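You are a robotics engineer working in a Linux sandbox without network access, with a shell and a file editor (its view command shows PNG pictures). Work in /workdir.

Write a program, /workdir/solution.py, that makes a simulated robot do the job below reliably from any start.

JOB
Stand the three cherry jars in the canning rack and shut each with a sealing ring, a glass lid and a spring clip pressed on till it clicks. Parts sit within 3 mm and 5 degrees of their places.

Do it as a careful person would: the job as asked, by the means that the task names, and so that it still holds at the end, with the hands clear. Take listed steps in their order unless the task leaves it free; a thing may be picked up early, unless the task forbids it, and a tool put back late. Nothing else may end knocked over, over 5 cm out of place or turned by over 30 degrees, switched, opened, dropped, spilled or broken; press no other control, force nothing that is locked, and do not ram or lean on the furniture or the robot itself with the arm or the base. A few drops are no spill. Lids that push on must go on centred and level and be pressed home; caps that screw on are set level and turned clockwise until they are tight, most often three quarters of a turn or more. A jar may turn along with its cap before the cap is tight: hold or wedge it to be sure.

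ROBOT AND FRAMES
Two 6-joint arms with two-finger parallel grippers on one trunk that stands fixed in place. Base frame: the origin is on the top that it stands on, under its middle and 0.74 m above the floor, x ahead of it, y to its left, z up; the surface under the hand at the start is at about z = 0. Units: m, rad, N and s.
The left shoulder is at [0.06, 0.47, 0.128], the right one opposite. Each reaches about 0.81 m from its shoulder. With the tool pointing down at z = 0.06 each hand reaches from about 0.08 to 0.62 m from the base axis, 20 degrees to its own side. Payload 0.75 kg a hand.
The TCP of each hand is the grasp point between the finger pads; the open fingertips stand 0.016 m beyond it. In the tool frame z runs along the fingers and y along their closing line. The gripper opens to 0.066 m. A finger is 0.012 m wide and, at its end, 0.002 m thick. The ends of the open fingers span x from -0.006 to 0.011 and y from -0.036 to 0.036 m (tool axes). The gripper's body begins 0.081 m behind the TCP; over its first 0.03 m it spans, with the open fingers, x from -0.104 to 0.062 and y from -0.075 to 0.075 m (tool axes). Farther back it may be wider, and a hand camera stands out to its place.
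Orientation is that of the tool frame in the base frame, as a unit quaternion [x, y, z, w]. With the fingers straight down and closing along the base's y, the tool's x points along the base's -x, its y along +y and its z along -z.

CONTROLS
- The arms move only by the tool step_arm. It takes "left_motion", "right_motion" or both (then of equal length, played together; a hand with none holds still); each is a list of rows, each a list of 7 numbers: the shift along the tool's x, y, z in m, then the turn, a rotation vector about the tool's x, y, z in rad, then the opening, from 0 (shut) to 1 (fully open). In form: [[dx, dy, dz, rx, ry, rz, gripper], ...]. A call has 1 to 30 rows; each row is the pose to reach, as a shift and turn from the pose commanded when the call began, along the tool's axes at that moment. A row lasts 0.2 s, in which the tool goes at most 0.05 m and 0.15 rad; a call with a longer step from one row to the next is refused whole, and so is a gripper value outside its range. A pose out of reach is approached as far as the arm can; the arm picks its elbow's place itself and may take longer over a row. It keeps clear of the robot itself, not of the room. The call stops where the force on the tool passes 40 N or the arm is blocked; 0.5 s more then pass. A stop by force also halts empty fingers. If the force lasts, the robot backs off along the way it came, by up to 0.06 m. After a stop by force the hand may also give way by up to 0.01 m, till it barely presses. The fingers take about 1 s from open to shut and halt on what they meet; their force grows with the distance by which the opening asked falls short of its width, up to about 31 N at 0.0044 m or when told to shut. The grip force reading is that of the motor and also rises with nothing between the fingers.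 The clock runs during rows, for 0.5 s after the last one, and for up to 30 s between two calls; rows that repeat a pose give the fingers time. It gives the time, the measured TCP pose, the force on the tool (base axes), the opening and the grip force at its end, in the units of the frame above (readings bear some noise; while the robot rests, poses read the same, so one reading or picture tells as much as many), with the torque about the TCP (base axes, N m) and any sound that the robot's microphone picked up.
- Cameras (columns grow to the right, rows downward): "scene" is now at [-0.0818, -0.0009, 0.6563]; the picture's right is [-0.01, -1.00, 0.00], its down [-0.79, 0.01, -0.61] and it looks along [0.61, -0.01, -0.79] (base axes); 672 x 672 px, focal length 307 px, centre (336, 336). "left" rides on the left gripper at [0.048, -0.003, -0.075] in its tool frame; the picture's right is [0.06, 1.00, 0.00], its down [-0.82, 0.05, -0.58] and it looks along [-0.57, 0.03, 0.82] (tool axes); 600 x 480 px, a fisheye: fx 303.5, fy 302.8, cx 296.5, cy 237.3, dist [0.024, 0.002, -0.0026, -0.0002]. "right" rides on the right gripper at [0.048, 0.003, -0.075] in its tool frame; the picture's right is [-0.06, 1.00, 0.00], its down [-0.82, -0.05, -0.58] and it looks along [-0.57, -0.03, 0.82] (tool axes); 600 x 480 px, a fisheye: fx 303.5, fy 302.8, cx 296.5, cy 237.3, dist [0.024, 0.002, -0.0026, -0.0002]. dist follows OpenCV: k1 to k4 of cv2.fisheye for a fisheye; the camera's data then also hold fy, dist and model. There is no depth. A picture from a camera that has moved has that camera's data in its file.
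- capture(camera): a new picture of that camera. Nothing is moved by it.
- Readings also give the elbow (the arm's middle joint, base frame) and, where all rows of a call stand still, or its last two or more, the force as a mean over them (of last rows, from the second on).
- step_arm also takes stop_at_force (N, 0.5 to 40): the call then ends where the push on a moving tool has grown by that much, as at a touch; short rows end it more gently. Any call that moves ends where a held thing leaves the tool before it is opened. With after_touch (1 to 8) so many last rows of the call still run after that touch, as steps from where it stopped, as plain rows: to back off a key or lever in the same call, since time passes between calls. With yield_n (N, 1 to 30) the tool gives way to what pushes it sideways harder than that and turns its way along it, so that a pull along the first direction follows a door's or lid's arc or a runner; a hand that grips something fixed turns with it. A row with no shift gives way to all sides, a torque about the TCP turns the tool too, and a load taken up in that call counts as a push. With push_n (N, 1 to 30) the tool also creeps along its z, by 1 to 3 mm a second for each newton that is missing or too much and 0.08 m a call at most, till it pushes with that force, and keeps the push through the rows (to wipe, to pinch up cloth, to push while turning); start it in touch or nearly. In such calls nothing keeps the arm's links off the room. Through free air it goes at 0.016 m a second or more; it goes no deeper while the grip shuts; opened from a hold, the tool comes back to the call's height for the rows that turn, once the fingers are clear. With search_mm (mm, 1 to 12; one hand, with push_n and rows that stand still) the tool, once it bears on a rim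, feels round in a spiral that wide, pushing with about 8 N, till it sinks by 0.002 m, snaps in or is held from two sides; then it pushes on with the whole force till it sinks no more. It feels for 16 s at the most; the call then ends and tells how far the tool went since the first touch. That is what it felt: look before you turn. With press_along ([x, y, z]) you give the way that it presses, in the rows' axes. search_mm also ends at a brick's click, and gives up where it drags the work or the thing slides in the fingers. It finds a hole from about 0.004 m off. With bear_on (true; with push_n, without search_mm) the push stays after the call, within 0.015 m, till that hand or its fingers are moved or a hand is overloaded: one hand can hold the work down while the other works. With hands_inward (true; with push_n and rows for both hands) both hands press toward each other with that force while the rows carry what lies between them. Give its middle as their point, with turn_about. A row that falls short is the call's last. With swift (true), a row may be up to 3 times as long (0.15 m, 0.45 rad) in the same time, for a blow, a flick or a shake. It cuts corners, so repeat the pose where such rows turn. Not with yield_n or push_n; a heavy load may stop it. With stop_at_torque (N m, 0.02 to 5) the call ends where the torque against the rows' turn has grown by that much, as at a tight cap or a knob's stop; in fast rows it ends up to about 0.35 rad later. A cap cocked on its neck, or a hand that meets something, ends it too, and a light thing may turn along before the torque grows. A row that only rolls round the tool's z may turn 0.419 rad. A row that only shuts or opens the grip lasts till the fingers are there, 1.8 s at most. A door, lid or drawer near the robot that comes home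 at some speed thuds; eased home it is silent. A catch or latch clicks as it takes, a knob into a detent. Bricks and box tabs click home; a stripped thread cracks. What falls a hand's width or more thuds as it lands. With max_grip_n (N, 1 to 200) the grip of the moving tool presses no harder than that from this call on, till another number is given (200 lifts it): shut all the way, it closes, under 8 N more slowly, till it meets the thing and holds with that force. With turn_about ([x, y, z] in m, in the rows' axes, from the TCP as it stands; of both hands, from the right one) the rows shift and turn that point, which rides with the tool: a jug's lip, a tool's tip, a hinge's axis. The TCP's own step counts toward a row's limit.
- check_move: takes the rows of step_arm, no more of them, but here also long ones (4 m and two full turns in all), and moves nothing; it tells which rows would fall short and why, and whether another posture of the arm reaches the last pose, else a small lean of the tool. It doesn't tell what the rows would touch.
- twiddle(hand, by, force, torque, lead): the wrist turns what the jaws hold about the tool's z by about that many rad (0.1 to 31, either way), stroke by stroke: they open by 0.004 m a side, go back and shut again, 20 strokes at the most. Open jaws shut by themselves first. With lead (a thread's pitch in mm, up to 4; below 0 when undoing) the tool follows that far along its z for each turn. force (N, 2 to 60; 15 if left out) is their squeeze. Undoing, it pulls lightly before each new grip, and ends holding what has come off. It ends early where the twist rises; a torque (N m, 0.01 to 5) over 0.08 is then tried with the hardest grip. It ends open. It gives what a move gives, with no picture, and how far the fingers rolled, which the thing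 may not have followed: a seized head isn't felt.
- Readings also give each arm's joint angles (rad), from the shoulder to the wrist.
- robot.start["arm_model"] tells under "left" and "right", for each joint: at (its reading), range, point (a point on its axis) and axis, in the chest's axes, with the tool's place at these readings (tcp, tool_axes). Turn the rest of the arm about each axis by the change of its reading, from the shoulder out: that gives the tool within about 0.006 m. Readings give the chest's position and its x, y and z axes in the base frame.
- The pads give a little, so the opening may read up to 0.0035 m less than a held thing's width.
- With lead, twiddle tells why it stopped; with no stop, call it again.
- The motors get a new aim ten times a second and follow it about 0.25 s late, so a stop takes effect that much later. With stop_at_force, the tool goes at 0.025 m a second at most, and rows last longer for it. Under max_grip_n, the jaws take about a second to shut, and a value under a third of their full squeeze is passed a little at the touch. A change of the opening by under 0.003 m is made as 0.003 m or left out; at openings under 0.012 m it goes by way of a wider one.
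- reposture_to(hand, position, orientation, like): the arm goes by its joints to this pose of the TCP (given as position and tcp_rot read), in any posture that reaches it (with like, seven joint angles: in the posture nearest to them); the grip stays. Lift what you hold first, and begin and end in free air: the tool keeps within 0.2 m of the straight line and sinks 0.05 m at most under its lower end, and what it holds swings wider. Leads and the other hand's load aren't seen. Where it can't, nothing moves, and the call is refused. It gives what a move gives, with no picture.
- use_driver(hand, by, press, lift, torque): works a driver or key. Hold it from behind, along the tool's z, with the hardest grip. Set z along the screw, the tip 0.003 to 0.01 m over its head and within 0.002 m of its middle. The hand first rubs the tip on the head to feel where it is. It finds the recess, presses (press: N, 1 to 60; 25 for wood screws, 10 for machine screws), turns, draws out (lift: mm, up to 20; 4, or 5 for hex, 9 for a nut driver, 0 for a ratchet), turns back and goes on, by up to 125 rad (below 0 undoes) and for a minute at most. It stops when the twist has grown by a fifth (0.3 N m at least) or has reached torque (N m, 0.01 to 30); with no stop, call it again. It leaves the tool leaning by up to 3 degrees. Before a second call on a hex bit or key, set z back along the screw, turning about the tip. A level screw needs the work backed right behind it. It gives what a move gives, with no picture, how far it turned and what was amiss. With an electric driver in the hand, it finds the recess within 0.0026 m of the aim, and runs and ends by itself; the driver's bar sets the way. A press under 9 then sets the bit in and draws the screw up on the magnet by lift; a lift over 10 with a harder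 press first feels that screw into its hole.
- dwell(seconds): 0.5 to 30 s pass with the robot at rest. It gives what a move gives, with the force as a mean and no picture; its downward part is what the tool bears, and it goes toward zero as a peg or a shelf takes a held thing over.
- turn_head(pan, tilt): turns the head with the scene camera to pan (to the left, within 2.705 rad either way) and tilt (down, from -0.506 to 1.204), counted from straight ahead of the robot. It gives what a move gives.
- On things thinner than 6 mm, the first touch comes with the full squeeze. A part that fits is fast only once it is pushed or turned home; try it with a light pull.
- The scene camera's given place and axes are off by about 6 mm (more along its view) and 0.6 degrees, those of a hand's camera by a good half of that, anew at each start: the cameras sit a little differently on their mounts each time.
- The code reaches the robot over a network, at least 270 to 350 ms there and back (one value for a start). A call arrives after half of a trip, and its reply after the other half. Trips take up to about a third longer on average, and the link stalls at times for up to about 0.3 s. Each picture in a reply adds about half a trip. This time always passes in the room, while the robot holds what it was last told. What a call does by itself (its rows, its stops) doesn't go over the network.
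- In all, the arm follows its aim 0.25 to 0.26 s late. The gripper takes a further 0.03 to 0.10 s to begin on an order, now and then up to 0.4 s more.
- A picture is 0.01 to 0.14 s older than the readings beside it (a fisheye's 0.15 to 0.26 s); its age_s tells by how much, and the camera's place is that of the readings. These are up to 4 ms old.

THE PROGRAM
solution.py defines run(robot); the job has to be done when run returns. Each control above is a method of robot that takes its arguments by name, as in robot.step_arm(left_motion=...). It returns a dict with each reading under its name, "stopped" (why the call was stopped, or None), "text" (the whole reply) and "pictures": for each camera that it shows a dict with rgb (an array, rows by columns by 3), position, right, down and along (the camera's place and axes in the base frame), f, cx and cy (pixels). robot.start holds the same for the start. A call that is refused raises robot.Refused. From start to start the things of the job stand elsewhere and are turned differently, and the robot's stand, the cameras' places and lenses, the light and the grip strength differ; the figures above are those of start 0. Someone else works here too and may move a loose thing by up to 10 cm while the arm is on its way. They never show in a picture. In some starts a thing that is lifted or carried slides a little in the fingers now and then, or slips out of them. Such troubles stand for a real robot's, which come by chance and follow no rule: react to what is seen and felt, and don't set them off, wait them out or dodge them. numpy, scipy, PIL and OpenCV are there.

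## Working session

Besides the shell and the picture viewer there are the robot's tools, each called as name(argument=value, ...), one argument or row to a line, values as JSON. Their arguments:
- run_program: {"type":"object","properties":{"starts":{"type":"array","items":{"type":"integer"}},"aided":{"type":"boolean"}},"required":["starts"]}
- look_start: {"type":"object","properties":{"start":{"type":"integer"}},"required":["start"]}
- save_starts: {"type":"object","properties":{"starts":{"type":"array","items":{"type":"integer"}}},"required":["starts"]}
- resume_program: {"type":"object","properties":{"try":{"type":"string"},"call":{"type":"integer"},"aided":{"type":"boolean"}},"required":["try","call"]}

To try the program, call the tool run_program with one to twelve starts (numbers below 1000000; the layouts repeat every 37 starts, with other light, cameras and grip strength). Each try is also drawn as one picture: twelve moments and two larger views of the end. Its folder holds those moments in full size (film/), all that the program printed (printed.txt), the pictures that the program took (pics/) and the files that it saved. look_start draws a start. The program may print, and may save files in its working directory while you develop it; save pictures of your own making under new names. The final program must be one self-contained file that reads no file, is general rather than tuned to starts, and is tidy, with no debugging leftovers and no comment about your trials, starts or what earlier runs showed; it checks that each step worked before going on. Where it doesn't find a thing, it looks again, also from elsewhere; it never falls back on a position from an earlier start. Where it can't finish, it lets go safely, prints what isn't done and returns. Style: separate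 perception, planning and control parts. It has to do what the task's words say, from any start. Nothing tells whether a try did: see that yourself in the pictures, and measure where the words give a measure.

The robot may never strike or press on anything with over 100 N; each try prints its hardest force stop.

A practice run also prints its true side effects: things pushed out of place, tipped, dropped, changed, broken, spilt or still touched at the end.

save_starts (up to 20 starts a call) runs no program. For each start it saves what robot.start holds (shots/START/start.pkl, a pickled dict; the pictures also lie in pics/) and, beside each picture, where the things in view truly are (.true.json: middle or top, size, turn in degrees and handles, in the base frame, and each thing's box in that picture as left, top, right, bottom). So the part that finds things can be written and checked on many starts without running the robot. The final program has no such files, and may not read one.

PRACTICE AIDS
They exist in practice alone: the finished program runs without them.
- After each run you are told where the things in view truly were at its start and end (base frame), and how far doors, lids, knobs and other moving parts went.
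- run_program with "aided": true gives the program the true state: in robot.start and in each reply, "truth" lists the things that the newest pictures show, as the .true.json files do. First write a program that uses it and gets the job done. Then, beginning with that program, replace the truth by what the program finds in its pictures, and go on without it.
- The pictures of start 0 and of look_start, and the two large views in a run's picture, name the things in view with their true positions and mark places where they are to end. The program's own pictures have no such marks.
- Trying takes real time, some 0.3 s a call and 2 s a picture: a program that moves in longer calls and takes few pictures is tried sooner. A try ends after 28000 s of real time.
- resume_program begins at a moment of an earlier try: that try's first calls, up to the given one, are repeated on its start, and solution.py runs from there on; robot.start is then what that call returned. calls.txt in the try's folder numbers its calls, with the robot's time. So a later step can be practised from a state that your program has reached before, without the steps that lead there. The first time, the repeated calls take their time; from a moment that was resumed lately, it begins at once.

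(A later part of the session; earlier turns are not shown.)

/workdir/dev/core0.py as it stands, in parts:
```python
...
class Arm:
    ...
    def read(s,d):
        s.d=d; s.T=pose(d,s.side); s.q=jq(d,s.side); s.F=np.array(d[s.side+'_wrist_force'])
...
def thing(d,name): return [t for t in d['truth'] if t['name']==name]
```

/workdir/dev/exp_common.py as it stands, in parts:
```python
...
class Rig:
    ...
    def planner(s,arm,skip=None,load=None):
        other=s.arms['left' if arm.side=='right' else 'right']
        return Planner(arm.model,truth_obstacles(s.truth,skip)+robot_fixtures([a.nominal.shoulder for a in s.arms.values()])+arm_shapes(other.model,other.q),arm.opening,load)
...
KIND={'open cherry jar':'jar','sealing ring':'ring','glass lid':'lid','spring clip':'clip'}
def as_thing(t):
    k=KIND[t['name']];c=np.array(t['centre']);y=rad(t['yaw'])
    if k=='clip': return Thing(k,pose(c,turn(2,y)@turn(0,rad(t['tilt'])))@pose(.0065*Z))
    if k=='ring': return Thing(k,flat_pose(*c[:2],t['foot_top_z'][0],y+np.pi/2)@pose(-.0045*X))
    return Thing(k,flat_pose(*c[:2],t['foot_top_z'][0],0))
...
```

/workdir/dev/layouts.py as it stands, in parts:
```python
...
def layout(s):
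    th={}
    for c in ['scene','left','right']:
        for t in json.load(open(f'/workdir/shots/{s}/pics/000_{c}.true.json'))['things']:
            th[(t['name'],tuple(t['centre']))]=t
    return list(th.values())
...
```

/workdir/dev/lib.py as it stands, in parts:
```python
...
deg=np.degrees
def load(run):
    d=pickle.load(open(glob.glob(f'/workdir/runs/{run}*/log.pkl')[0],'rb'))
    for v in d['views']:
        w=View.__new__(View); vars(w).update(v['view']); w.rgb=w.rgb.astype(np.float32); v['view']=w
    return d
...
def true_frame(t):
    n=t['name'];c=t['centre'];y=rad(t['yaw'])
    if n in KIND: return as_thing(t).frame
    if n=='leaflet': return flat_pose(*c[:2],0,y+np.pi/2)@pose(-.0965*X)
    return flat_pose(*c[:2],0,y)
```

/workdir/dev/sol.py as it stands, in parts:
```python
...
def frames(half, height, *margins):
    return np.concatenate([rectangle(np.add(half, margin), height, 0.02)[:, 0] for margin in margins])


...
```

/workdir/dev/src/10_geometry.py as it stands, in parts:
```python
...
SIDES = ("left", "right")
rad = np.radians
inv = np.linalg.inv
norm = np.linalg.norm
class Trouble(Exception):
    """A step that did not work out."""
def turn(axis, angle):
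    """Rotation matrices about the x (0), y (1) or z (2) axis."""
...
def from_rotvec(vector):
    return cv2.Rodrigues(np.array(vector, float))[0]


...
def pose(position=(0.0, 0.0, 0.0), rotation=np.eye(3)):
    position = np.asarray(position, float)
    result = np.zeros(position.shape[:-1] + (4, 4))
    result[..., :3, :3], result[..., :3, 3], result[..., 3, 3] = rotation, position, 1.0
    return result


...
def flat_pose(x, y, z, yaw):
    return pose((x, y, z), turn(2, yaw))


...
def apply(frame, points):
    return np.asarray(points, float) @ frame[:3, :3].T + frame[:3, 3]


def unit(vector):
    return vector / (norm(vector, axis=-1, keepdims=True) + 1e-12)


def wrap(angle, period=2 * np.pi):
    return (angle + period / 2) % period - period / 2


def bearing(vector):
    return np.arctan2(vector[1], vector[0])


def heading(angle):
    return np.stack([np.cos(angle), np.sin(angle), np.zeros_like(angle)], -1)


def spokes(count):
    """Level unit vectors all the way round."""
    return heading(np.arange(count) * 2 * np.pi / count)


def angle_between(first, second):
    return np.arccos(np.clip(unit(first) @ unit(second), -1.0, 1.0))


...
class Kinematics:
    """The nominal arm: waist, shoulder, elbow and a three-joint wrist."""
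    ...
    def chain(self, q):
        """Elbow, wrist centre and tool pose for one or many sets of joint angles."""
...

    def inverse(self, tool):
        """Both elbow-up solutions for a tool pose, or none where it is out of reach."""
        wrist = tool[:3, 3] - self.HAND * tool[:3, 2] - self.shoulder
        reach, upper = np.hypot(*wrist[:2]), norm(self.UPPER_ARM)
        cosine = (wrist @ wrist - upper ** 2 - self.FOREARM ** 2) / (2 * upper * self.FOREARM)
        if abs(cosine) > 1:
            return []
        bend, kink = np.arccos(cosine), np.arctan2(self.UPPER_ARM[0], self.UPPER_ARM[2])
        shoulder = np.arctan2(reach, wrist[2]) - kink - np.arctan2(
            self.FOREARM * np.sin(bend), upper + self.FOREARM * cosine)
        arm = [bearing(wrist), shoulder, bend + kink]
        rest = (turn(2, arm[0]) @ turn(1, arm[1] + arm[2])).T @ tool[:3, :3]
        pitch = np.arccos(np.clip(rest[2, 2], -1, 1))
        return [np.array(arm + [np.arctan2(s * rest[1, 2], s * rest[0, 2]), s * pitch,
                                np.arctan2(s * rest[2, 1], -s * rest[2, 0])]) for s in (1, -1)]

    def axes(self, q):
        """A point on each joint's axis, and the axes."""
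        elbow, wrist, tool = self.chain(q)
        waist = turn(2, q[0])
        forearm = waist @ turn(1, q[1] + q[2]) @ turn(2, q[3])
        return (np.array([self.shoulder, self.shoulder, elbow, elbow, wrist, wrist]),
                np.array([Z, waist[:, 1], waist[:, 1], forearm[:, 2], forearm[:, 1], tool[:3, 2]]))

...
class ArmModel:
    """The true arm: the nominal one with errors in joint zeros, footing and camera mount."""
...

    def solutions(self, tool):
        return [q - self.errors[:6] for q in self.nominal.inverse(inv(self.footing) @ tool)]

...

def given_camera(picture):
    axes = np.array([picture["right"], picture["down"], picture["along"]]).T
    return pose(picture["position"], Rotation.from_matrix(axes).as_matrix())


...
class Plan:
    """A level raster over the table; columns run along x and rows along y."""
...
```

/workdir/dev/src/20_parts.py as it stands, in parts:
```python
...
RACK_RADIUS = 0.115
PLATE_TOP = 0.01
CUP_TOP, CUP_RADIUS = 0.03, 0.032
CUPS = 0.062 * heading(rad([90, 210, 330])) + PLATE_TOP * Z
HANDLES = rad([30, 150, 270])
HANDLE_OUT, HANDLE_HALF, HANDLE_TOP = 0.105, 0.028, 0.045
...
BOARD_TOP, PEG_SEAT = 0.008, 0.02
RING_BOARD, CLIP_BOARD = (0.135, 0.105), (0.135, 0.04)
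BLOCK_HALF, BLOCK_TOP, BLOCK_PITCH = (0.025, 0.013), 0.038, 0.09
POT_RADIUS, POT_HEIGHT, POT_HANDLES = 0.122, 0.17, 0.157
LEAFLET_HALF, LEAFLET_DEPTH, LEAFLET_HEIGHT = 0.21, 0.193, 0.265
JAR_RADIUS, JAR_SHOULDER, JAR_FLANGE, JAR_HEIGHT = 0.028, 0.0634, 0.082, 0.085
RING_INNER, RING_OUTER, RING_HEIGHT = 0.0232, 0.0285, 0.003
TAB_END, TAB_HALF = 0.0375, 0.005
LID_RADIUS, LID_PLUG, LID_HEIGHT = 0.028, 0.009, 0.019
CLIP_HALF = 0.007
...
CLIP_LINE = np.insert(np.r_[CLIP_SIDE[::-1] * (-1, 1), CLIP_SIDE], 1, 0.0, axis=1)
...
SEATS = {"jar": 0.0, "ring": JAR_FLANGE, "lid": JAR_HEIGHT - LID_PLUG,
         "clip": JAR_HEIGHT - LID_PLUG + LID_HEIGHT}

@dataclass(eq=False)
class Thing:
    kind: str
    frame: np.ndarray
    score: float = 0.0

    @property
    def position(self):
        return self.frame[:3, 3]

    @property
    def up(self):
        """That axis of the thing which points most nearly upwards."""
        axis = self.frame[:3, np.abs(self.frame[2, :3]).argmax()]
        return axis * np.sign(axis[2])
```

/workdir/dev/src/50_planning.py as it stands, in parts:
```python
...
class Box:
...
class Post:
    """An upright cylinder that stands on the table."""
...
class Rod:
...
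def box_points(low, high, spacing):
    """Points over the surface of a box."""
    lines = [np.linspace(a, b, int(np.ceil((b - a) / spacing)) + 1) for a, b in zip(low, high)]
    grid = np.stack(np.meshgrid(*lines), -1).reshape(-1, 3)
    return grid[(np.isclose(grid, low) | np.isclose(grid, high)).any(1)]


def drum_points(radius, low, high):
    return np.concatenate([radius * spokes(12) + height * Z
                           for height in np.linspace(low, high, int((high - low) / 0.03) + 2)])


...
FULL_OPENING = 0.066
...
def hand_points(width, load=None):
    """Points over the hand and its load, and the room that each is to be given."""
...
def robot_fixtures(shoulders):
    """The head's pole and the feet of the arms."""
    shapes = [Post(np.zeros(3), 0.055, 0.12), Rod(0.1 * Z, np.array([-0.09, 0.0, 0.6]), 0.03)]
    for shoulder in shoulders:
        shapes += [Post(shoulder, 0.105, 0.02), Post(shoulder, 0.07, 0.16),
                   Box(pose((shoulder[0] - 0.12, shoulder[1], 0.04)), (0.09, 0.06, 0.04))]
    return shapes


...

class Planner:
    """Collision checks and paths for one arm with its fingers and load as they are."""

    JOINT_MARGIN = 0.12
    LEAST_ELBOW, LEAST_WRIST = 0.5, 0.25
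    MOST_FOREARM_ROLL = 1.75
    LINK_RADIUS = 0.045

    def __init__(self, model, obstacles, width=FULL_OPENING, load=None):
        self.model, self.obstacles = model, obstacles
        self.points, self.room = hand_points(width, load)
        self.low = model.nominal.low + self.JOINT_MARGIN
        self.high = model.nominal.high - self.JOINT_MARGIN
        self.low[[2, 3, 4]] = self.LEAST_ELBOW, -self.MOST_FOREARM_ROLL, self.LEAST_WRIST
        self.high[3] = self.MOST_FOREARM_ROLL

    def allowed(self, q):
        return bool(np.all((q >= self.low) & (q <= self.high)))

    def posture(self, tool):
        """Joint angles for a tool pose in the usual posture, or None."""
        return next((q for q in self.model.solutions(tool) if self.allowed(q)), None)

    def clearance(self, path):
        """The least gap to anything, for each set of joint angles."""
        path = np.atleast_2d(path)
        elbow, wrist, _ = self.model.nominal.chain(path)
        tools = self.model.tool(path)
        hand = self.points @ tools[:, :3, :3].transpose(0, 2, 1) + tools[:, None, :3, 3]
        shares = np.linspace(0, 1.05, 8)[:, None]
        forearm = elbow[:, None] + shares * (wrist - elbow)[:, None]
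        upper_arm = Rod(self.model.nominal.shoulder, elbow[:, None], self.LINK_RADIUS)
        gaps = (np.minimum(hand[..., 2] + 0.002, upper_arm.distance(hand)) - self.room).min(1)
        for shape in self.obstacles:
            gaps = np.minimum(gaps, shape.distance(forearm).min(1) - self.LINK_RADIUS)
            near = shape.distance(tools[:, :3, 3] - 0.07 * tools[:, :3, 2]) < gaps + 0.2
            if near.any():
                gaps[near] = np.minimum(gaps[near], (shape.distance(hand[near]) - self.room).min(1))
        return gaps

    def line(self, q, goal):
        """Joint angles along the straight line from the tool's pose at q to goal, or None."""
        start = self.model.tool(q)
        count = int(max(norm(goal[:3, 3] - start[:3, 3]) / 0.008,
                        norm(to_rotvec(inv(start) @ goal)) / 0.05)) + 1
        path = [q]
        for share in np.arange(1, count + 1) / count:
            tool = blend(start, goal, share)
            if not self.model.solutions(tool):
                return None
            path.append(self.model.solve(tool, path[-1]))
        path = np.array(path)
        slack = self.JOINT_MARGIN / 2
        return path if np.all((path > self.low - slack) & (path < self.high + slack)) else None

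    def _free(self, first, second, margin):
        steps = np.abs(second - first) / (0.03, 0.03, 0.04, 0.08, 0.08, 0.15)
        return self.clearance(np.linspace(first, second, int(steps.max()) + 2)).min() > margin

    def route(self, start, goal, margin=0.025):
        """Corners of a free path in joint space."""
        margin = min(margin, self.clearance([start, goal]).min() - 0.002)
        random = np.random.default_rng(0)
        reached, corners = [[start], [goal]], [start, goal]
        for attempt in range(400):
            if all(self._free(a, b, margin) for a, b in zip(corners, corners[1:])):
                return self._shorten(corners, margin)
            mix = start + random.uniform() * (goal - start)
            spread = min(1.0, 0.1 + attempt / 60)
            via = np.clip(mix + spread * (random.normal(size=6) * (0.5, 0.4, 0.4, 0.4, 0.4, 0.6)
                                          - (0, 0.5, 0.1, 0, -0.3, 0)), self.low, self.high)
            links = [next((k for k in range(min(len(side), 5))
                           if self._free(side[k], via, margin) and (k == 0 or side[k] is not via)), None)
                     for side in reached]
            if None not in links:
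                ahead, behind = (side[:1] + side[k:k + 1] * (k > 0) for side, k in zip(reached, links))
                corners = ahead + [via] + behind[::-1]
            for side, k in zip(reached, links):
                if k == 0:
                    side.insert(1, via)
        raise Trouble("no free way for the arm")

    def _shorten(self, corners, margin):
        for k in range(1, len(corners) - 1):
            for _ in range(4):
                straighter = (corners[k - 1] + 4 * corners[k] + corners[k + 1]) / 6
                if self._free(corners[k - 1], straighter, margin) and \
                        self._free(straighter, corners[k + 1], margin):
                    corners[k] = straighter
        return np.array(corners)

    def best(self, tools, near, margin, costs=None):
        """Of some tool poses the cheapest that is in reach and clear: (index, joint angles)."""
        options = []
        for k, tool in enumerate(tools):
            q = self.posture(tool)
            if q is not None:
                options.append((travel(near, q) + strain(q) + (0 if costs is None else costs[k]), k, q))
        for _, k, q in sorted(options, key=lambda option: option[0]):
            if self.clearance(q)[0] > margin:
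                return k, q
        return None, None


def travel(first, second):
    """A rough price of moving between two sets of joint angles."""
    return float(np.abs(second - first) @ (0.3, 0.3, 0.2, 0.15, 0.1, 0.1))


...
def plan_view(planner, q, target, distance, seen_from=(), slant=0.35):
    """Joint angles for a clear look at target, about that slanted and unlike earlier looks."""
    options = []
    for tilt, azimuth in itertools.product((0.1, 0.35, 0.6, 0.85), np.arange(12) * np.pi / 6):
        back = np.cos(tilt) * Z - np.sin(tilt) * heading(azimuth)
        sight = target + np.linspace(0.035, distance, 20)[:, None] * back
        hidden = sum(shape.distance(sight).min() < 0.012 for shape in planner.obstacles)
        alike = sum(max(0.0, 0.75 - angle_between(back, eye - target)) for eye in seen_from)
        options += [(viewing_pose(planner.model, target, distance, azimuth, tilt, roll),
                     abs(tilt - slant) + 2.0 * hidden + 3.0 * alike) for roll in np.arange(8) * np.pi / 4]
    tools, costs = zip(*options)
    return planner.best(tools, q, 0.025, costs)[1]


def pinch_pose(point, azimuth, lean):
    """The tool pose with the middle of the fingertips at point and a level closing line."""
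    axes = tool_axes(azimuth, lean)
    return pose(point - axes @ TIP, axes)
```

View /workdir/v/a.png

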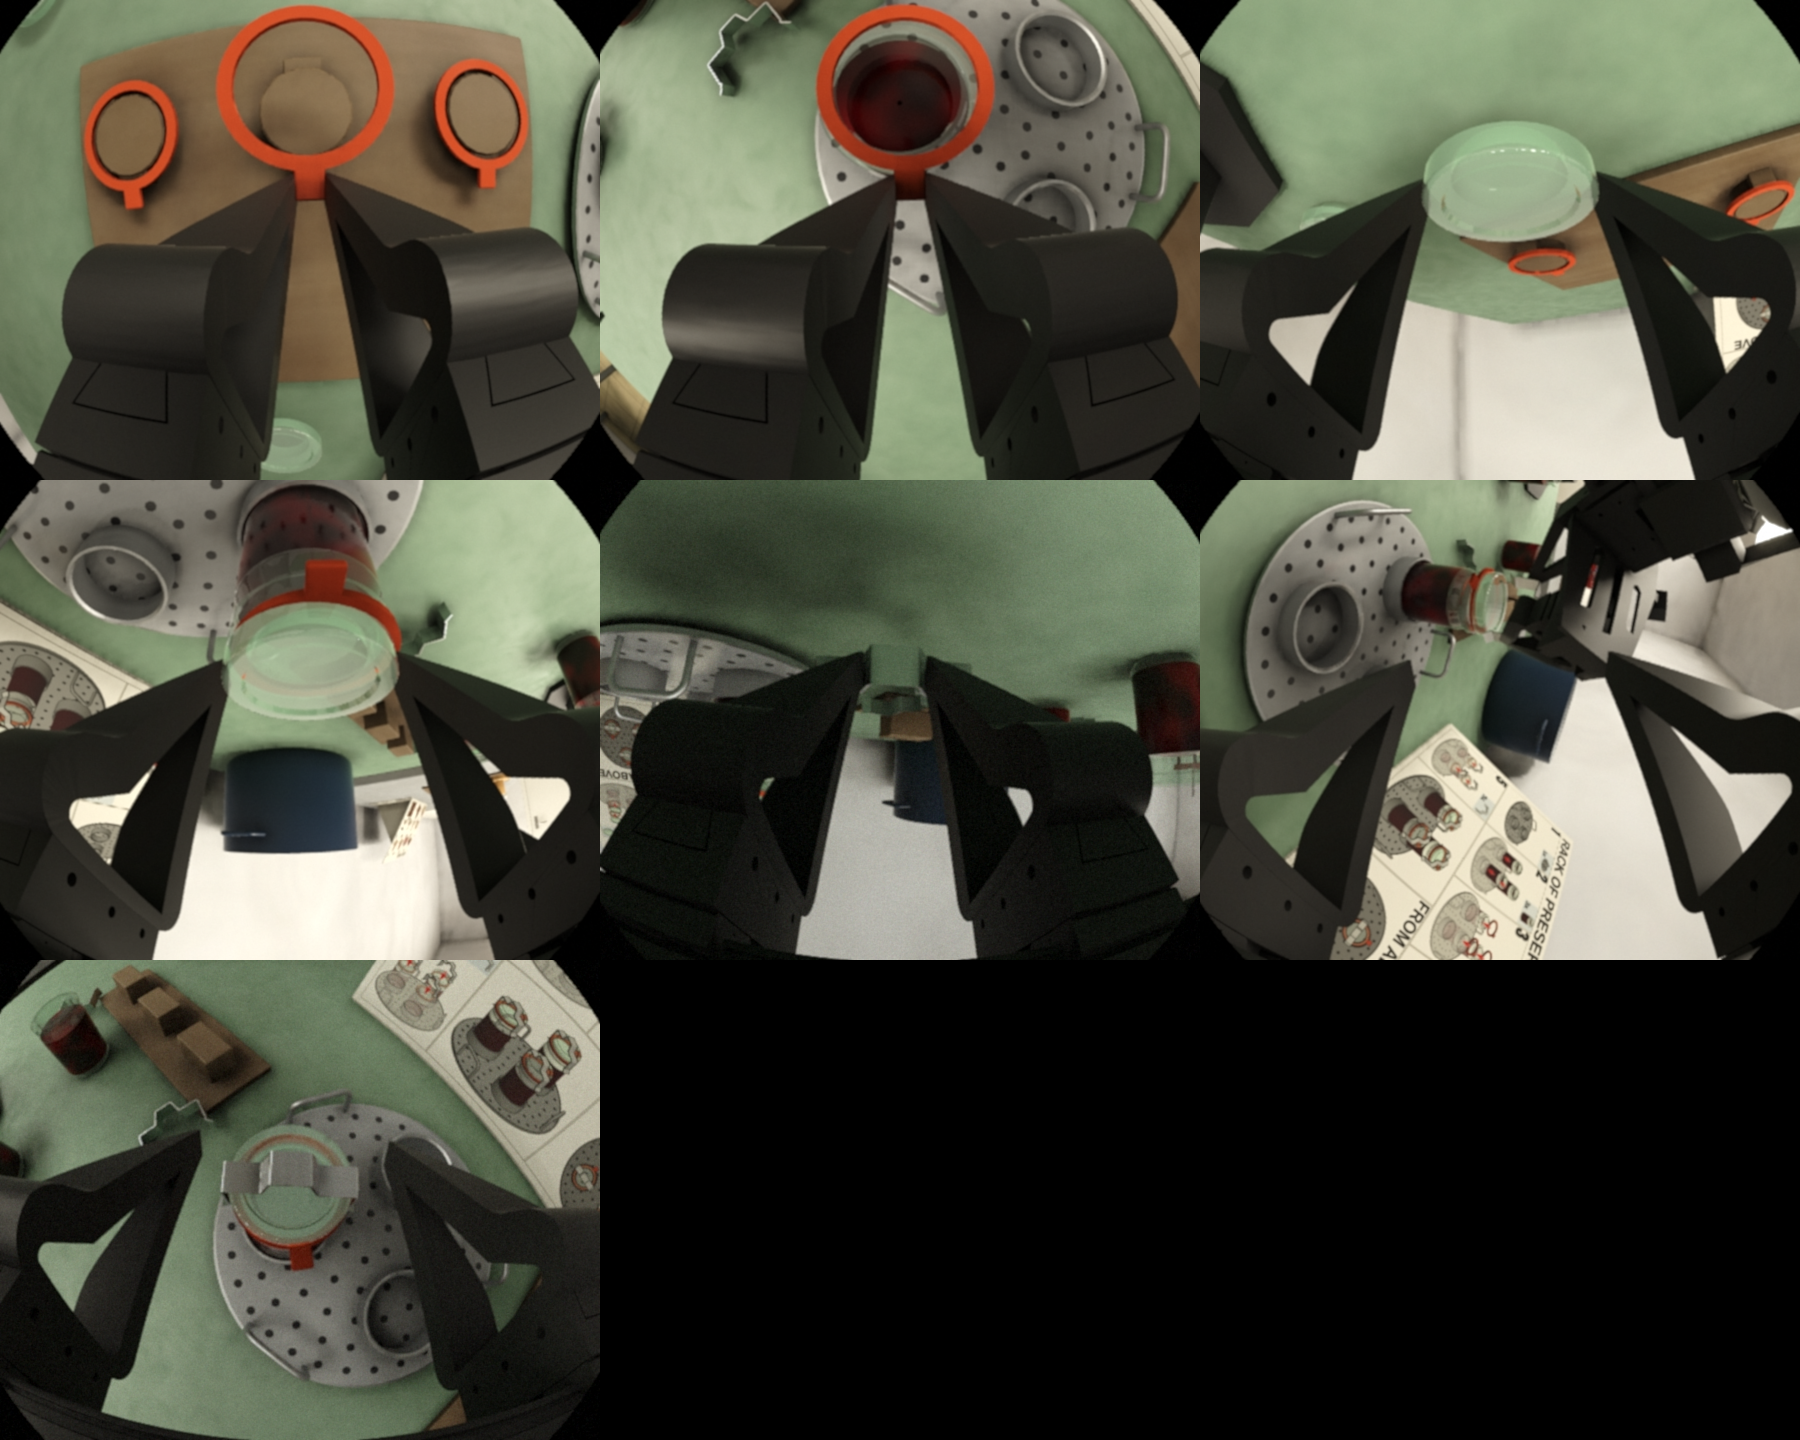

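```bash
cd /workdir && cp -r dev/src dev/src_old1 && python3 - <<'EOF'
import re
p='dev/src/10_geometry.py';s=open(p).read()
a=s.index('    def inverse(self, tool):');b=s.index('    def axes(self, q):')
s=s[:a]+'''    def inverse(self, tool):
        """Joint angles, elbow up and wrist bent down, for one or many poses; NaN if out of reach."""
        x, y, z = np.moveaxis(tool[..., :3, 3] - self.HAND * tool[..., :3, 2] - self.shoulder, -1, 0)
        upper, kink = norm(self.UPPER_ARM), np.arctan2(self.UPPER_ARM[0], self.UPPER_ARM[2])
        cosine = (x * x + y * y + z * z - upper ** 2 - self.FOREARM ** 2) / (2 * upper * self.FOREARM)
        bend = np.arccos(np.where(np.abs(cosine) <= 1, cosine, np.nan))
        waist, elbow = np.arctan2(y, x), bend + kink
        shoulder = np.arctan2(np.hypot(x, y), z) - kink - np.arctan2(
            self.FOREARM * np.sin(bend), upper + self.FOREARM * cosine)
        rest = turn(1, -shoulder - elbow) @ turn(2, -waist) @ tool[..., :3, :3]
        return np.stack([waist, shoulder, elbow, np.arctan2(rest[..., 1, 2], rest[..., 0, 2]),
                         np.arccos(np.clip(rest[..., 2, 2], -1, 1)),
                         np.arctan2(rest[..., 2, 1], -rest[..., 2, 0])], -1)

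'''+s[b:]
a=s.index('    def solutions(self, tool):');b=s.index('def given_camera')
s=s[:a]+'''    def joints(self, tool):
        return self.nominal.inverse(inv(self.footing) @ tool) - self.errors[:6]


'''+s[b:]
open(p,'w').write(s)

p='dev/src/50_planning.py';s=open(p).read()
a=s.index('class Planner:');b=s.index('def travel(first')
s=s[:a]+'''class Planner:
    """Collision checks and paths for one arm with its fingers and load as they are.

    upright is a direction in the tool frame that paths are to keep pointing upwards.
    """

    JOINT_MARGIN = 0.12
    LEAST_ELBOW, LEAST_WRIST = 0.5, 0.25
    MOST_FOREARM_ROLL = 1.75
    LINK_RADIUS = 0.045
    STEPS = np.array([0.03, 0.03, 0.04, 0.08, 0.08, 0.12])

    def __init__(self, model, obstacles, width=FULL_OPENING, load=None, upright=None):
        self.model, self.obstacles, self.upright = model, obstacles, upright
        self.points, self.room = hand_points(width, load)
        self.low = model.nominal.low + self.JOINT_MARGIN
        self.high = model.nominal.high - self.JOINT_MARGIN
        self.low[[2, 3, 4]] = self.LEAST_ELBOW, -self.MOST_FOREARM_ROLL, self.LEAST_WRIST
        self.high[3] = self.MOST_FOREARM_ROLL

    def allowed(self, q, slack=0.0):
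        return np.all((q >= self.low - slack) & (q <= self.high + slack), -1)

    def clearance(self, path):
        """The least gap to anything, for each set of joint angles."""
        path = np.atleast_2d(path)
        elbow, wrist, _ = self.model.nominal.chain(path)
        tools = self.model.tool(path)
        hand = self.points @ tools[:, :3, :3].transpose(0, 2, 1) + tools[:, None, :3, 3]
        shares = np.linspace(0, 1.05, 8)[:, None]
        forearm = elbow[:, None] + shares * (wrist - elbow)[:, None]
        upper_arm = Rod(self.model.nominal.shoulder, elbow[:, None], self.LINK_RADIUS)
        gaps = (np.minimum(hand[..., 2] + 0.002, upper_arm.distance(hand)) - self.room).min(1)
        middle = tools[:, :3, 3] - 0.06 * tools[:, :3, 2]
        for shape in self.obstacles:
            gaps = np.minimum(gaps, shape.distance(forearm).min(1) - self.LINK_RADIUS)
            near = shape.distance(middle) < gaps + 0.16
            if near.any():
                gaps[near] = np.minimum(gaps[near], (shape.distance(hand[near]) - self.room).min(1))
        return gaps

    def _levelled(self, path):
        """The same places of the wrist with the hand turned so that its load stands upright."""
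        if self.upright is None:
            return path
        tools = self.model.tool(path)
        up = tools[:, :3, :3] @ self.upright
        righting = unit(np.cross(up, Z)) * np.arccos(np.clip(up[:, 2:], -1, 1))
        axes = Rotation.from_rotvec(righting).as_matrix() @ tools[:, :3, :3]
        return self.model.joints(
            pose(tools[:, :3, 3] + Kinematics.HAND * (axes[:, :, 2] - tools[:, :3, 2]), axes))

    def _between(self, first, second):
        count = int((np.abs(second - first) / self.STEPS).max()) + 2
        return self._levelled(np.linspace(first, second, count))

    def _free(self, first, second, margin):
        path = self._between(first, second)
        if self.upright is not None and not (self.allowed(path, self.JOINT_MARGIN / 2).all()
                                             and np.abs(np.diff(path, axis=0)).max() < 0.3):
            return False
        return self.clearance(path).min() > margin

    def route(self, start, goal, margin=0.025):
        """Joint angles along a free path."""
        margin = min(margin, 0.75 * self.clearance([start, goal]).min() - 0.001)
        random = np.random.default_rng(0)
        reached, corners = [[], []], [start, goal]
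        for attempt in range(600):
            if all(self._free(a, b, margin) for a, b in zip(corners, corners[1:])):
                corners = self._shortened(corners, margin)
                return np.concatenate([[start]] + [self._between(a, b)[1:] for a, b in zip(corners, corners[1:])])
            end, spread = (start, goal)[attempt % 2], min(1.0, 0.1 + attempt / 100)
            stray = random.normal(size=6) * (0.5, 0.4, 0.4, 0.4, 0.4, 0.6) - (0, 0.5, 0.1, 0, -0.3, 0)
            via = end + random.uniform() ** 2 * (start + goal - 2 * end) + spread * stray
            via = self._levelled(np.clip(via, self.low, self.high)[None])[0]
            if not self.allowed(via) or self.clearance(via)[0] <= margin:
                continue
            ways = [next((way for way in [[first]] + ways[-4:] if self._free(way[-1], via, margin)), None)
                    for first, ways in zip((start, goal), reached)]
            if None not in ways:
                corners = ways[0] + [via] + ways[1][::-1]
            for way, earlier in zip(ways, reached):
                earlier += [way + [via]] if way else []
        raise Trouble("there is no free way for the arm")

    def _shortened(self, corners, margin):
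        for _, k in itertools.product(range(5), range(1, len(corners) - 1)):
            straighter = self._levelled((corners[k - 1] + 4 * corners[k] + corners[k + 1])[None] / 6)[0]
            if self._free(corners[k - 1], straighter, margin) and self._free(straighter, corners[k + 1], margin):
                corners[k] = straighter
        return corners

    def best(self, tools, near, margin, costs=0.0):
        """Joint angles for the cheapest of some tool poses that is in reach and clear, or None."""
        q = self.model.joints(np.array(tools))
        prices = np.where(self.allowed(q), travel(near, q) + strain(q) + costs, np.inf)
        return next((q[k] for k in np.argsort(prices)[:np.isfinite(prices).sum()]
                     if self.clearance(q[k])[0] > margin), None)

    def landing(self, tools, rise, costs=0.0):
        """Of tool poses that are entered from rise away, the cheapest: (cost, index)."""
        tools = np.array(tools)
        q, above = self.model.joints(tools), self.model.joints(pose(rise) @ tools)
        fits = self.allowed(q) & self.allowed(above) & (np.abs(above - q).max(1) < 0.7)
        leans = np.arccos(np.clip(-tools[:, 2, 2], -1, 1))
        prices = np.where(fits, strain(q) + 0.3 * leans ** 2 + costs, np.inf)
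        best = (np.inf, None)
        for k in np.argsort(prices):
            if prices[k] >= best[0]:
                break
            gap = self.clearance(np.linspace(q[k], above[k], 4)).min()
            if gap > 0.0:
                best = min(best, (prices[k] + 60 * max(0.0, 0.005 - gap), k))
        return best


def strain(q):
    """A price for postures that are stretched, twisted or near the straight wrist."""
    return (0.6 * np.maximum(0, 1.1 - q[..., 2]) + 0.05 * q[..., 3] ** 2
            + 0.5 * np.maximum(0, 0.6 - q[..., 4]) + 0.2 * np.maximum(0, np.abs(q[..., 5]) - 2.4))


'''+s[b:]
s=s.replace("return float(np.abs(second - first) @ (0.3, 0.3, 0.2, 0.15, 0.1, 0.1))","return np.abs(second - first) @ (0.3, 0.3, 0.2, 0.15, 0.1, 0.1)")
s=s.replace("return planner.best(tools, q, 0.025, costs)[1]","return planner.best(tools, q, 0.025, np.array(costs))")
open(p,'w').write(s)
EOF
cat > dev/src/55_handling.py <<'EOF'


HULLS = {"jar": drum_points(JAR_RADIUS, 0.0, JAR_HEIGHT),
         "ring": np.r_[drum_points(RING_OUTER, 0.0, RING_HEIGHT), [TAB_END * X]],
         "lid": np.r_[drum_points(LID_RADIUS, LID_PLUG, LID_HEIGHT), 0.017 * spokes(12)],
         "clip": np.r_[CLIP_LINE - CLIP_HALF * Y, CLIP_LINE + CLIP_HALF * Y]}
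SYMMETRY = {"jar": 24, "ring": 1, "lid": 24, "clip": 2}


def about_z(count):
    return np.array([flat_pose(0, 0, 0, angle) for angle in np.arange(count) * 2 * np.pi / count])


def thing_shapes(thing):
    frame = thing.frame
    if thing.kind == "jar":
        return [Drum(frame, JAR_RADIUS, 0.0, JAR_FLANGE), Drum(frame, 0.0224, 0.0, JAR_HEIGHT)]
    if thing.kind == "lid":
        return [Drum(frame, LID_RADIUS, 0.0, LID_HEIGHT)]
    if thing.kind == "ring":
        return [Drum(frame, RING_OUTER, 0.0, RING_HEIGHT),
                Box(frame @ pose((0.033, 0.0, 0.0015)), (0.005, TAB_HALF, 0.0015))]
    return [Box(frame @ pose((x, 0.0, z)), (width, CLIP_HALF, height)) for x, z, width, height in (
        (0.0, 0.007, 0.012, 0.007), (0.0, 0.0, 0.03, 0.002), (0.031, -0.013, 0.003, 0.014), (-0.031, -0.013, 0.003, 0.014))]


def furniture_shapes(name, frame):
    if name == "rack":
        return ([Drum(frame, RACK_RADIUS, 0.0, PLATE_TOP)]
                + [Drum(frame @ pose(cup), CUP_RADIUS, 0.0, CUP_TOP - PLATE_TOP) for cup in CUPS]
                + [Box(frame @ flat_pose(*HANDLE_OUT * heading(angle), angle), (0.005, HANDLE_HALF, HANDLE_TOP))
                   for angle in HANDLES])
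    if name == "ring board":
        return [Box(frame, (*RING_BOARD, BOARD_TOP))] + [
            Drum(frame @ pose(peg), radius, 0.0, top) for peg in PEGS for radius, top in ((0.028, 0.019), (0.021, 0.022))]
    if name == "clip board":
        return [Box(frame, (*CLIP_BOARD, BOARD_TOP))] + [
            Box(frame @ pose(k * BLOCK_PITCH * X), (*BLOCK_HALF, BLOCK_TOP)) for k in (-1, 0, 1)]
    if name == "pot":
        return [Drum(frame, POT_RADIUS, 0.0, POT_HEIGHT), Box(frame @ pose(0.135 * Z), (0.05, POT_HANDLES, 0.025))]
    slope, length = np.arctan2(LEAFLET_HEIGHT, LEAFLET_DEPTH), np.hypot(LEAFLET_HEIGHT, LEAFLET_DEPTH)
    return [Box(frame @ pose(rotation=turn(1, -slope)) @ pose((length / 2, 0.0, -0.05)), (length / 2, LEAFLET_HALF, 0.055))]


class World:
    """What is known of the table: furniture, loose things, and the parts that stand in the rack."""

    def __init__(self):
        self.furniture = {}
        self.loose = []
        self.stacks = [{} for _ in CUPS]

    @property
    def rack(self):
        return self.furniture["rack"]

    def part(self, kind, cup):
        return Thing(kind, self.rack @ self.stacks[cup][kind])

    def seat(self, kind, cup):
        """Where a part belongs: over the foot of the jar that stands in that cup."""
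        foot = CUPS[cup].copy()
        if kind != "jar":
            foot[:2] = apply(self.stacks[cup]["jar"], JAR_FLANGE * Z)[:2]
        return self.rack @ pose(foot + SEATS[kind] * Z)

    def shapes(self, without=None):
        things = self.loose + [self.part(kind, cup) for cup, stack in enumerate(self.stacks) for kind in stack]
        return ([shape for item in self.furniture.items() for shape in furniture_shapes(*item)]
                + [shape for thing in things if thing is not without for shape in thing_shapes(thing)])


@dataclass(eq=False)
class Grasp:
    """A way to hold a thing: the tool in the thing's frame, and what the fingers do.

    opening is set before, width is read while holding; use tells what the hold is good for.
    """
    tool: np.ndarray
    opening: float
    width: float
    force: float
    cost: float = 0.0
    use: str = "any"


def ring_grasp(lean, depth):
    """By the tab, the fingers' lowest corner that deep under the ring and their edge clear of it."""
    if lean >= 0:
        corner = RING_OUTER + (RING_HEIGHT + depth) * np.tan(lean + rad(14))
        tip = (corner + 0.006 * np.cos(lean), 0.0, 0.006 * np.sin(lean) - depth)
    else:
        tip = (RING_OUTER + 0.001 + 0.006 * np.cos(lean), 0.0, -depth)
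    return Grasp(pinch_pose(tip, 0.0, lean), 0.022, 0.0092, 18, 0.3 * abs(lean) + 0.5 * (depth < 0))


def clip_grasps():
    """By the hump, to stand the clip on a lid; or by a flat part of its strip, to shift it."""
    grasps = [Grasp(pinch_pose((0.0, -0.001, 0.009), rad(90), rad(lean)), 0.036, 0.022, 10, cost, "seat")
              for lean, cost in ((-45, 0.0), (-50, 0.05), (-41, 0.05))]
    for lean, cost in ((0, 0.0), (-20, 0.2)):
        grasps.append(Grasp(pinch_pose((0.0, 0.0, 0.007), rad(90), rad(lean)), 0.036, 0.022, 10, cost, "upright"))
    lying = pose(rotation=turn(0, -np.pi / 2))
    spots = [((x, 0.011), rad(90), 0.0) for x in (-0.0294, 0.0294)] + [((x, -0.0006), 0.0, 0.25) for x in (-0.02, 0.02)]
    for ((x, y), along, cost), roll, lean in itertools.product(spots, (0, np.pi), rad([0, 18, -18])):
        tool = lying @ pinch_pose((x, y, -0.002), along + roll, lean)
        grasps.append(Grasp(tool, 0.013, 0.003, 200, cost + 0.4 * abs(lean), "shift"))
    return grasps


LEANS = rad([0, 12, -12, 22, -22, 31, -31, 39, -39, 46])
GRASPS = {"jar": [Grasp(pinch_pose(0.055 * Z, 0.0, lean), FULL_OPENING, 0.054, 200) for lean in LEANS],
          "ring": ([ring_grasp(lean, 0.0015) for lean in LEANS]
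                   + [ring_grasp(lean, -0.0005) for lean in LEANS if lean >= 0]),
          "lid": [Grasp(pinch_pose(0.011 * Z, 0.0, lean), FULL_OPENING, 0.0547, 18) for lean in LEANS],
          "clip": clip_grasps()}
# How far above its place a thing, or above a thing the hand, is clear of it.
HEADROOM = {"jar": 0.04, "ring": 0.025, "lid": 0.025, "clip": 0.04}
STAGING_COST = 0.7


@dataclass
class Move:
    """Picking a thing up and putting it down with one arm."""
    cost: float = np.inf
    side: str = None
    grasp: Grasp = None
    source: np.ndarray = None
    goal: np.ndarray = None
    final: bool = False


class Handling:
    """Chooses arm and grasp, and a spot to set a thing down on where one move will not do."""

    def __init__(self, models, obstacles, kind):
        self.models, self.obstacles, self.kind = models, obstacles, kind
        self.planners = {(side, opening): Planner(model, obstacles, opening) for side, model in models.items()
                         for opening in {grasp.opening for grasp in GRASPS[kind]}}
        self.ways = list(itertools.product(models, GRASPS[kind]))

    def landings(self, ways, frames, up=Z, costs=0.0):
        """For each way (side, grasp) that works at one of these poses of the thing: (cost, pose)."""
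        found = {}
        for side, grasp in ways:
            cost, k = self.planners[side, grasp.opening].landing(frames @ grasp.tool, HEADROOM[self.kind] * up, costs)
            if k is not None:
                found[side, grasp] = (cost + grasp.cost / 2, frames[k])
        return found

    def picks(self, thing, ways=None):
        lying = abs(thing.frame[2, 2]) < 0.7
        flat = lying and thing.up[2] > np.cos(rad(4))
        uses = {"any", "shift" if lying else "upright"} | ({"seat"} if flat or not lying else set())
        return self.landings([way for way in (self.ways if ways is None else ways) if way[1].use in uses],
                             thing.frame @ about_z(SYMMETRY[self.kind]), thing.up)

    def seatings(self, goals, costs=0.0):
        return self.landings([way for way in self.ways if way[1].use != "shift"], goals, Z, costs)

    def spots(self, count):
        """Free places on the table, roomy ones and those between the arms first."""
        points = Plan((0.1, -0.36), (0.47, 0.45), 0.02).points(0.0).reshape(-1, 3)
        room = np.min([shape.distance(points) for shape in self.obstacles], 0)
        merit = np.minimum(room, 0.09) - 0.12 * np.abs(points[:, 1])
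        chosen = []
        for point in points[np.argsort(-merit)][room[np.argsort(-merit)] > 0.046]:
            if len(chosen) < count and all(norm(point - other) > 0.055 for other in chosen):
                chosen.append(point)
        return chosen

    def stages(self):
        """Poses in which the thing can be set down on the way."""
        if self.kind == "clip":
            lying = pose((0.0, -0.006, CLIP_HALF), turn(0, np.pi / 2))
            return [pose(spot) @ spin @ lying for spot in self.spots(14) for spin in about_z(18)]
        return [pose(spot) @ spin for spot in self.spots(6) for spin in about_z(12 if self.kind == "ring" else 1)]

    def plan(self, thing, seatings):
        """The first move of the cheapest way of bringing a thing to its seat."""
        picks = self.picks(thing)
        best = cheapest(picks, seatings)
        best.final = True
        least = min((cost for cost, _ in picks.values()), default=np.inf) + STAGING_COST
        if least + min((cost for cost, _ in seatings.values()), default=np.inf) >= best.cost:
            return best
        onward = [(cheapest(self.picks(Thing(self.kind, stage), list(seatings)), seatings).cost, stage)
                  for stage in self.stages()]
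        for cost, stage in sorted(onward, key=lambda option: option[0]):
            if least + cost >= best.cost:
                break
            first = cheapest(picks, self.landings(picks, stage @ about_z(SYMMETRY[self.kind])))
            first.cost += STAGING_COST + cost
            best = min(best, first, key=lambda move: move.cost)
        return best


def cheapest(picks, landings):
    moves = [Move(picks[way][0] + landings[way][0], *way, picks[way][1], landings[way][1])
             for way in picks if way in landings]
    return min(moves, key=lambda move: move.cost, default=Move())


def tab_clash(tab, span):
    """A price for the angle between a ring's tab and a clip's span, which keeps the legs off the tab."""
    apart = np.abs(wrap(tab - span, np.pi))
    return np.where(apart < rad(40), np.inf, 0.1 * (np.pi / 2 - apart))


def plan_seatings(models, world, fixtures, kind, cup, without=None):
    """How the arms can bring a part of this kind down on its seat."""
    goals, costs = world.seat(kind, cup) @ about_z(24), 0.0
    yaws = bearing(goals[:, :3, 0].T)
    if kind == "clip":
        costs = tab_clash(bearing(world.part("ring", cup).frame[:, 0]), yaws)
    if kind == "ring":
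        lids = [Drum(world.seat("lid", k), LID_RADIUS, 0.0, LID_HEIGHT) for k, stack in enumerate(world.stacks) if stack]
        later = Handling(models, world.shapes(without) + fixtures + lids, "clip")
        ways = [way for way in later.ways if way[1].use == "seat"]
        clips = [min((cost + 0.3 * (side == "right") for (side, _), (cost, _) in later.landings(ways, goal[None]).items()),
                     default=9.0) for goal in world.seat("clip", cup) @ about_z(24)]
        costs = np.min(tab_clash(yaws[:, None], yaws) + clips, 1) - min(clips)
    return Handling(models, world.shapes(without) + fixtures, kind).seatings(goals, costs)
EOF
python3 - <<'EOF'
p='/workdir/dev/src/50_planning.py';s=open(p).read()
a=s.index('@dataclass\nclass Post:');b=s.index('@dataclass\nclass Rod:')
s=s[:a]+'''@dataclass
class Drum:
    """A cylinder about the z axis of a frame."""
    frame: np.ndarray
    radius: float
    bottom: float
    top: float

    def distance(self, points):
        local = (points - self.frame[:3, 3]) @ self.frame[:3, :3]
        out = np.hypot(local[..., 0], local[..., 1]) - self.radius
        up = np.maximum(local[..., 2] - self.top, self.bottom - local[..., 2])
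        return np.hypot(np.maximum(out, 0), np.maximum(up, 0)) + np.minimum(np.maximum(out, up), 0)


'''+s[b:]
s=s.replace("Post(np.zeros(3), 0.055, 0.12)","Drum(pose(), 0.055, 0.0, 0.12)")
s=s.replace("""        shapes += [Post(shoulder, 0.105, 0.02), Post(shoulder, 0.07, 0.16),
                   Box(pose((shoulder[0] - 0.12, shoulder[1], 0.04)), (0.09, 0.06, 0.04))]""","""        foot = pose(shoulder * (1, 1, 0))
        shapes += [Drum(foot, 0.105, 0.0, 0.02), Drum(foot, 0.07, 0.0, 0.16),
                   Box(foot @ pose((-0.12, 0.0, 0.04)), (0.09, 0.06, 0.04))]""")
open(p,'w').write(s)
p='/workdir/dev/src/20_parts.py';s=open(p).read()
s=s.replace("BLOCK_HALF, BLOCK_TOP","PEGS = np.array([(x, -0.045, 0.0) for x in (-0.09, 0.0, 0.09)])\nBLOCK_HALF, BLOCK_TOP",1)
open(p,'w').write(s)
EOF
cat > dev/q1.py <<'EOF'
from layouts import *
import time
N={'canning rack':'rack','ring board':'ring board','clip board':'clip board','canning pot':'pot','leaflet':'leaflet'}
def rest_pose(t,W):
    th=as_thing(t);k=th.kind;c=np.array(t['centre']);lo,hi=t['foot_top_z']
    if k=='lid' and t['tilt']>5:
        B=W.furniture['ring board'];l=apply(inv(B),c);d=(np.sign(l[0])*X if abs(l[0])-.135>abs(l[1])-.105 else np.sign(l[1])*Y)@B[:3,:3].T
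        th.frame=pose(c,from_rotvec(np.cross(Z,d)*rad(t['tilt'])))@pose(-.0095*Z)
    if k=='clip' and hi-lo>.016:
        best=None;B=furniture_shapes('clip board',W.furniture['clip board'])
        for r in np.arange(-.5,.5,.01):
            F=pose(c,turn(2,rad(t['yaw']))@turn(0,rad(t['tilt']))@turn(2,r))@pose(.0065*Z);P=apply(F,HULLS['clip'])
            box=apply(F,box_points((-.0335,-.007,-.027),(.0335,.007,.014),1))
            e=abs(np.ptp(box[:,2])-(hi-lo))+max(0,-B[0].distance(P).min())+max(0,-P[:,2].min())
            if best is None or e<best[0]: best=(e,F)
        th.frame=best[1]
    return th
def world_of(s):
    T=layout(s);W=World();W.furniture['pot']=pose((.61,.46,0)) if not any(t['name']=='leaflet' for t in T) else pose((.64,.56,0))
    for t in T:
        if t['name'] in N: W.furniture[N[t['name']]]=true_frame(t) if 'pot' not in t['name'] else pose(np.array(t['centre'])*[1,1,0])
    if 'leaflet' not in W.furniture: W.furniture['leaflet']=flat_pose(.55,W.rack[1,3],0,0)
    W.loose=[rest_pose(t,W) for t in T if t['name'] in KIND]
    return W
def lean_of(F,g): return deg(angle_between((F@g.tool)[:3,2],-Z))
if __name__=='__main__':
  for s in map(int,sys.argv[1:]):
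    st=pickle.load(open(f'/workdir/shots/{s}/start.pkl','rb'));M={k:ArmModel(st,k) for k in SIDES};fx=robot_fixtures([m.nominal.shoulder for m in M.values()])
    W=world_of(s);out='%2d'%s;t0=time.time()
    for kind in SEATS:
        sh=M['left' if kind in('jar','clip') else 'right'].nominal.shoulder;out+=' |'
        for cup in sorted(range(3),key=lambda c:-norm(apply(W.rack,CUPS[c])-sh)):
            C=[t for t in W.loose if t.kind==kind]
            th=min(C,key=lambda t:min((c for c,_ in Handling(M,W.shapes(t)+fx,kind).picks(t).values()),default=9))
            out+=' '
            for n in range(3):
                S=plan_seatings(M,W,fx,kind,cup,th);H=Handling(M,W.shapes(th)+fx,kind);m=H.plan(th,S)
                if m.side is None: out+='FAIL(%s,p%d,s%d)'%(kind,len(H.picks(th)),len(S));m.goal=W.seat(kind,cup);break
                out+='%s%.0f'%(m.side[0].upper(),lean_of(m.goal,m.grasp))+(':%.1f'%m.cost if m.final else '>');th.frame=m.goal
                if m.final: break
            W.loose.remove(th);W.stacks[cup][kind]=inv(W.rack)@m.goal
    print(out,'%.0fs'%(time.time()-t0),flush=True)
EOF
cd dev; python3 -c "
from q1 import *
for s in (0,6):
    W=world_of(s);print([apply(inv(W.furniture['ring board']),t.position).round(3) for t in W.loose if t.kind=='ring'],[t.frame[:2,0].round(2) for t in W.loose if t.kind=='ring'])"; python3 q1.py 0 1
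```

```text
[array([-0.089, -0.05 ,  0.02 ]), array([ 0.001, -0.05 ,  0.02 ]), array([ 0.091, -0.049,  0.02 ])] [array([1.  , 0.02]), array([1.  , 0.02]), array([1.  , 0.02])]
[array([-0.089, -0.049,  0.02 ]), array([-0.  , -0.05,  0.02]), array([ 0.09 , -0.051,  0.02 ])] [array([ 0.97, -0.26]), array([ 0.97, -0.26]), array([ 0.97, -0.26])]
 0 | L12:0.0 L12:0.0 L0:0.0 | R31:0.6 R22:0.5 R12:0.4 | R31:0.3 R31:0.2 R12:0.0 | L0>R45:0.5 L0>R45:0.5 L0>L45:0.5 12s
 1 | L0:0.0 L0:0.0 L0:0.0 | R31:0.6 R31:0.6 R12:0.4 | R31:0.3 R31:0.2 R12:0.0 | L0>L45:0.5 L0>L45:0.5 FAIL(clip,p0,s8) 9s
```

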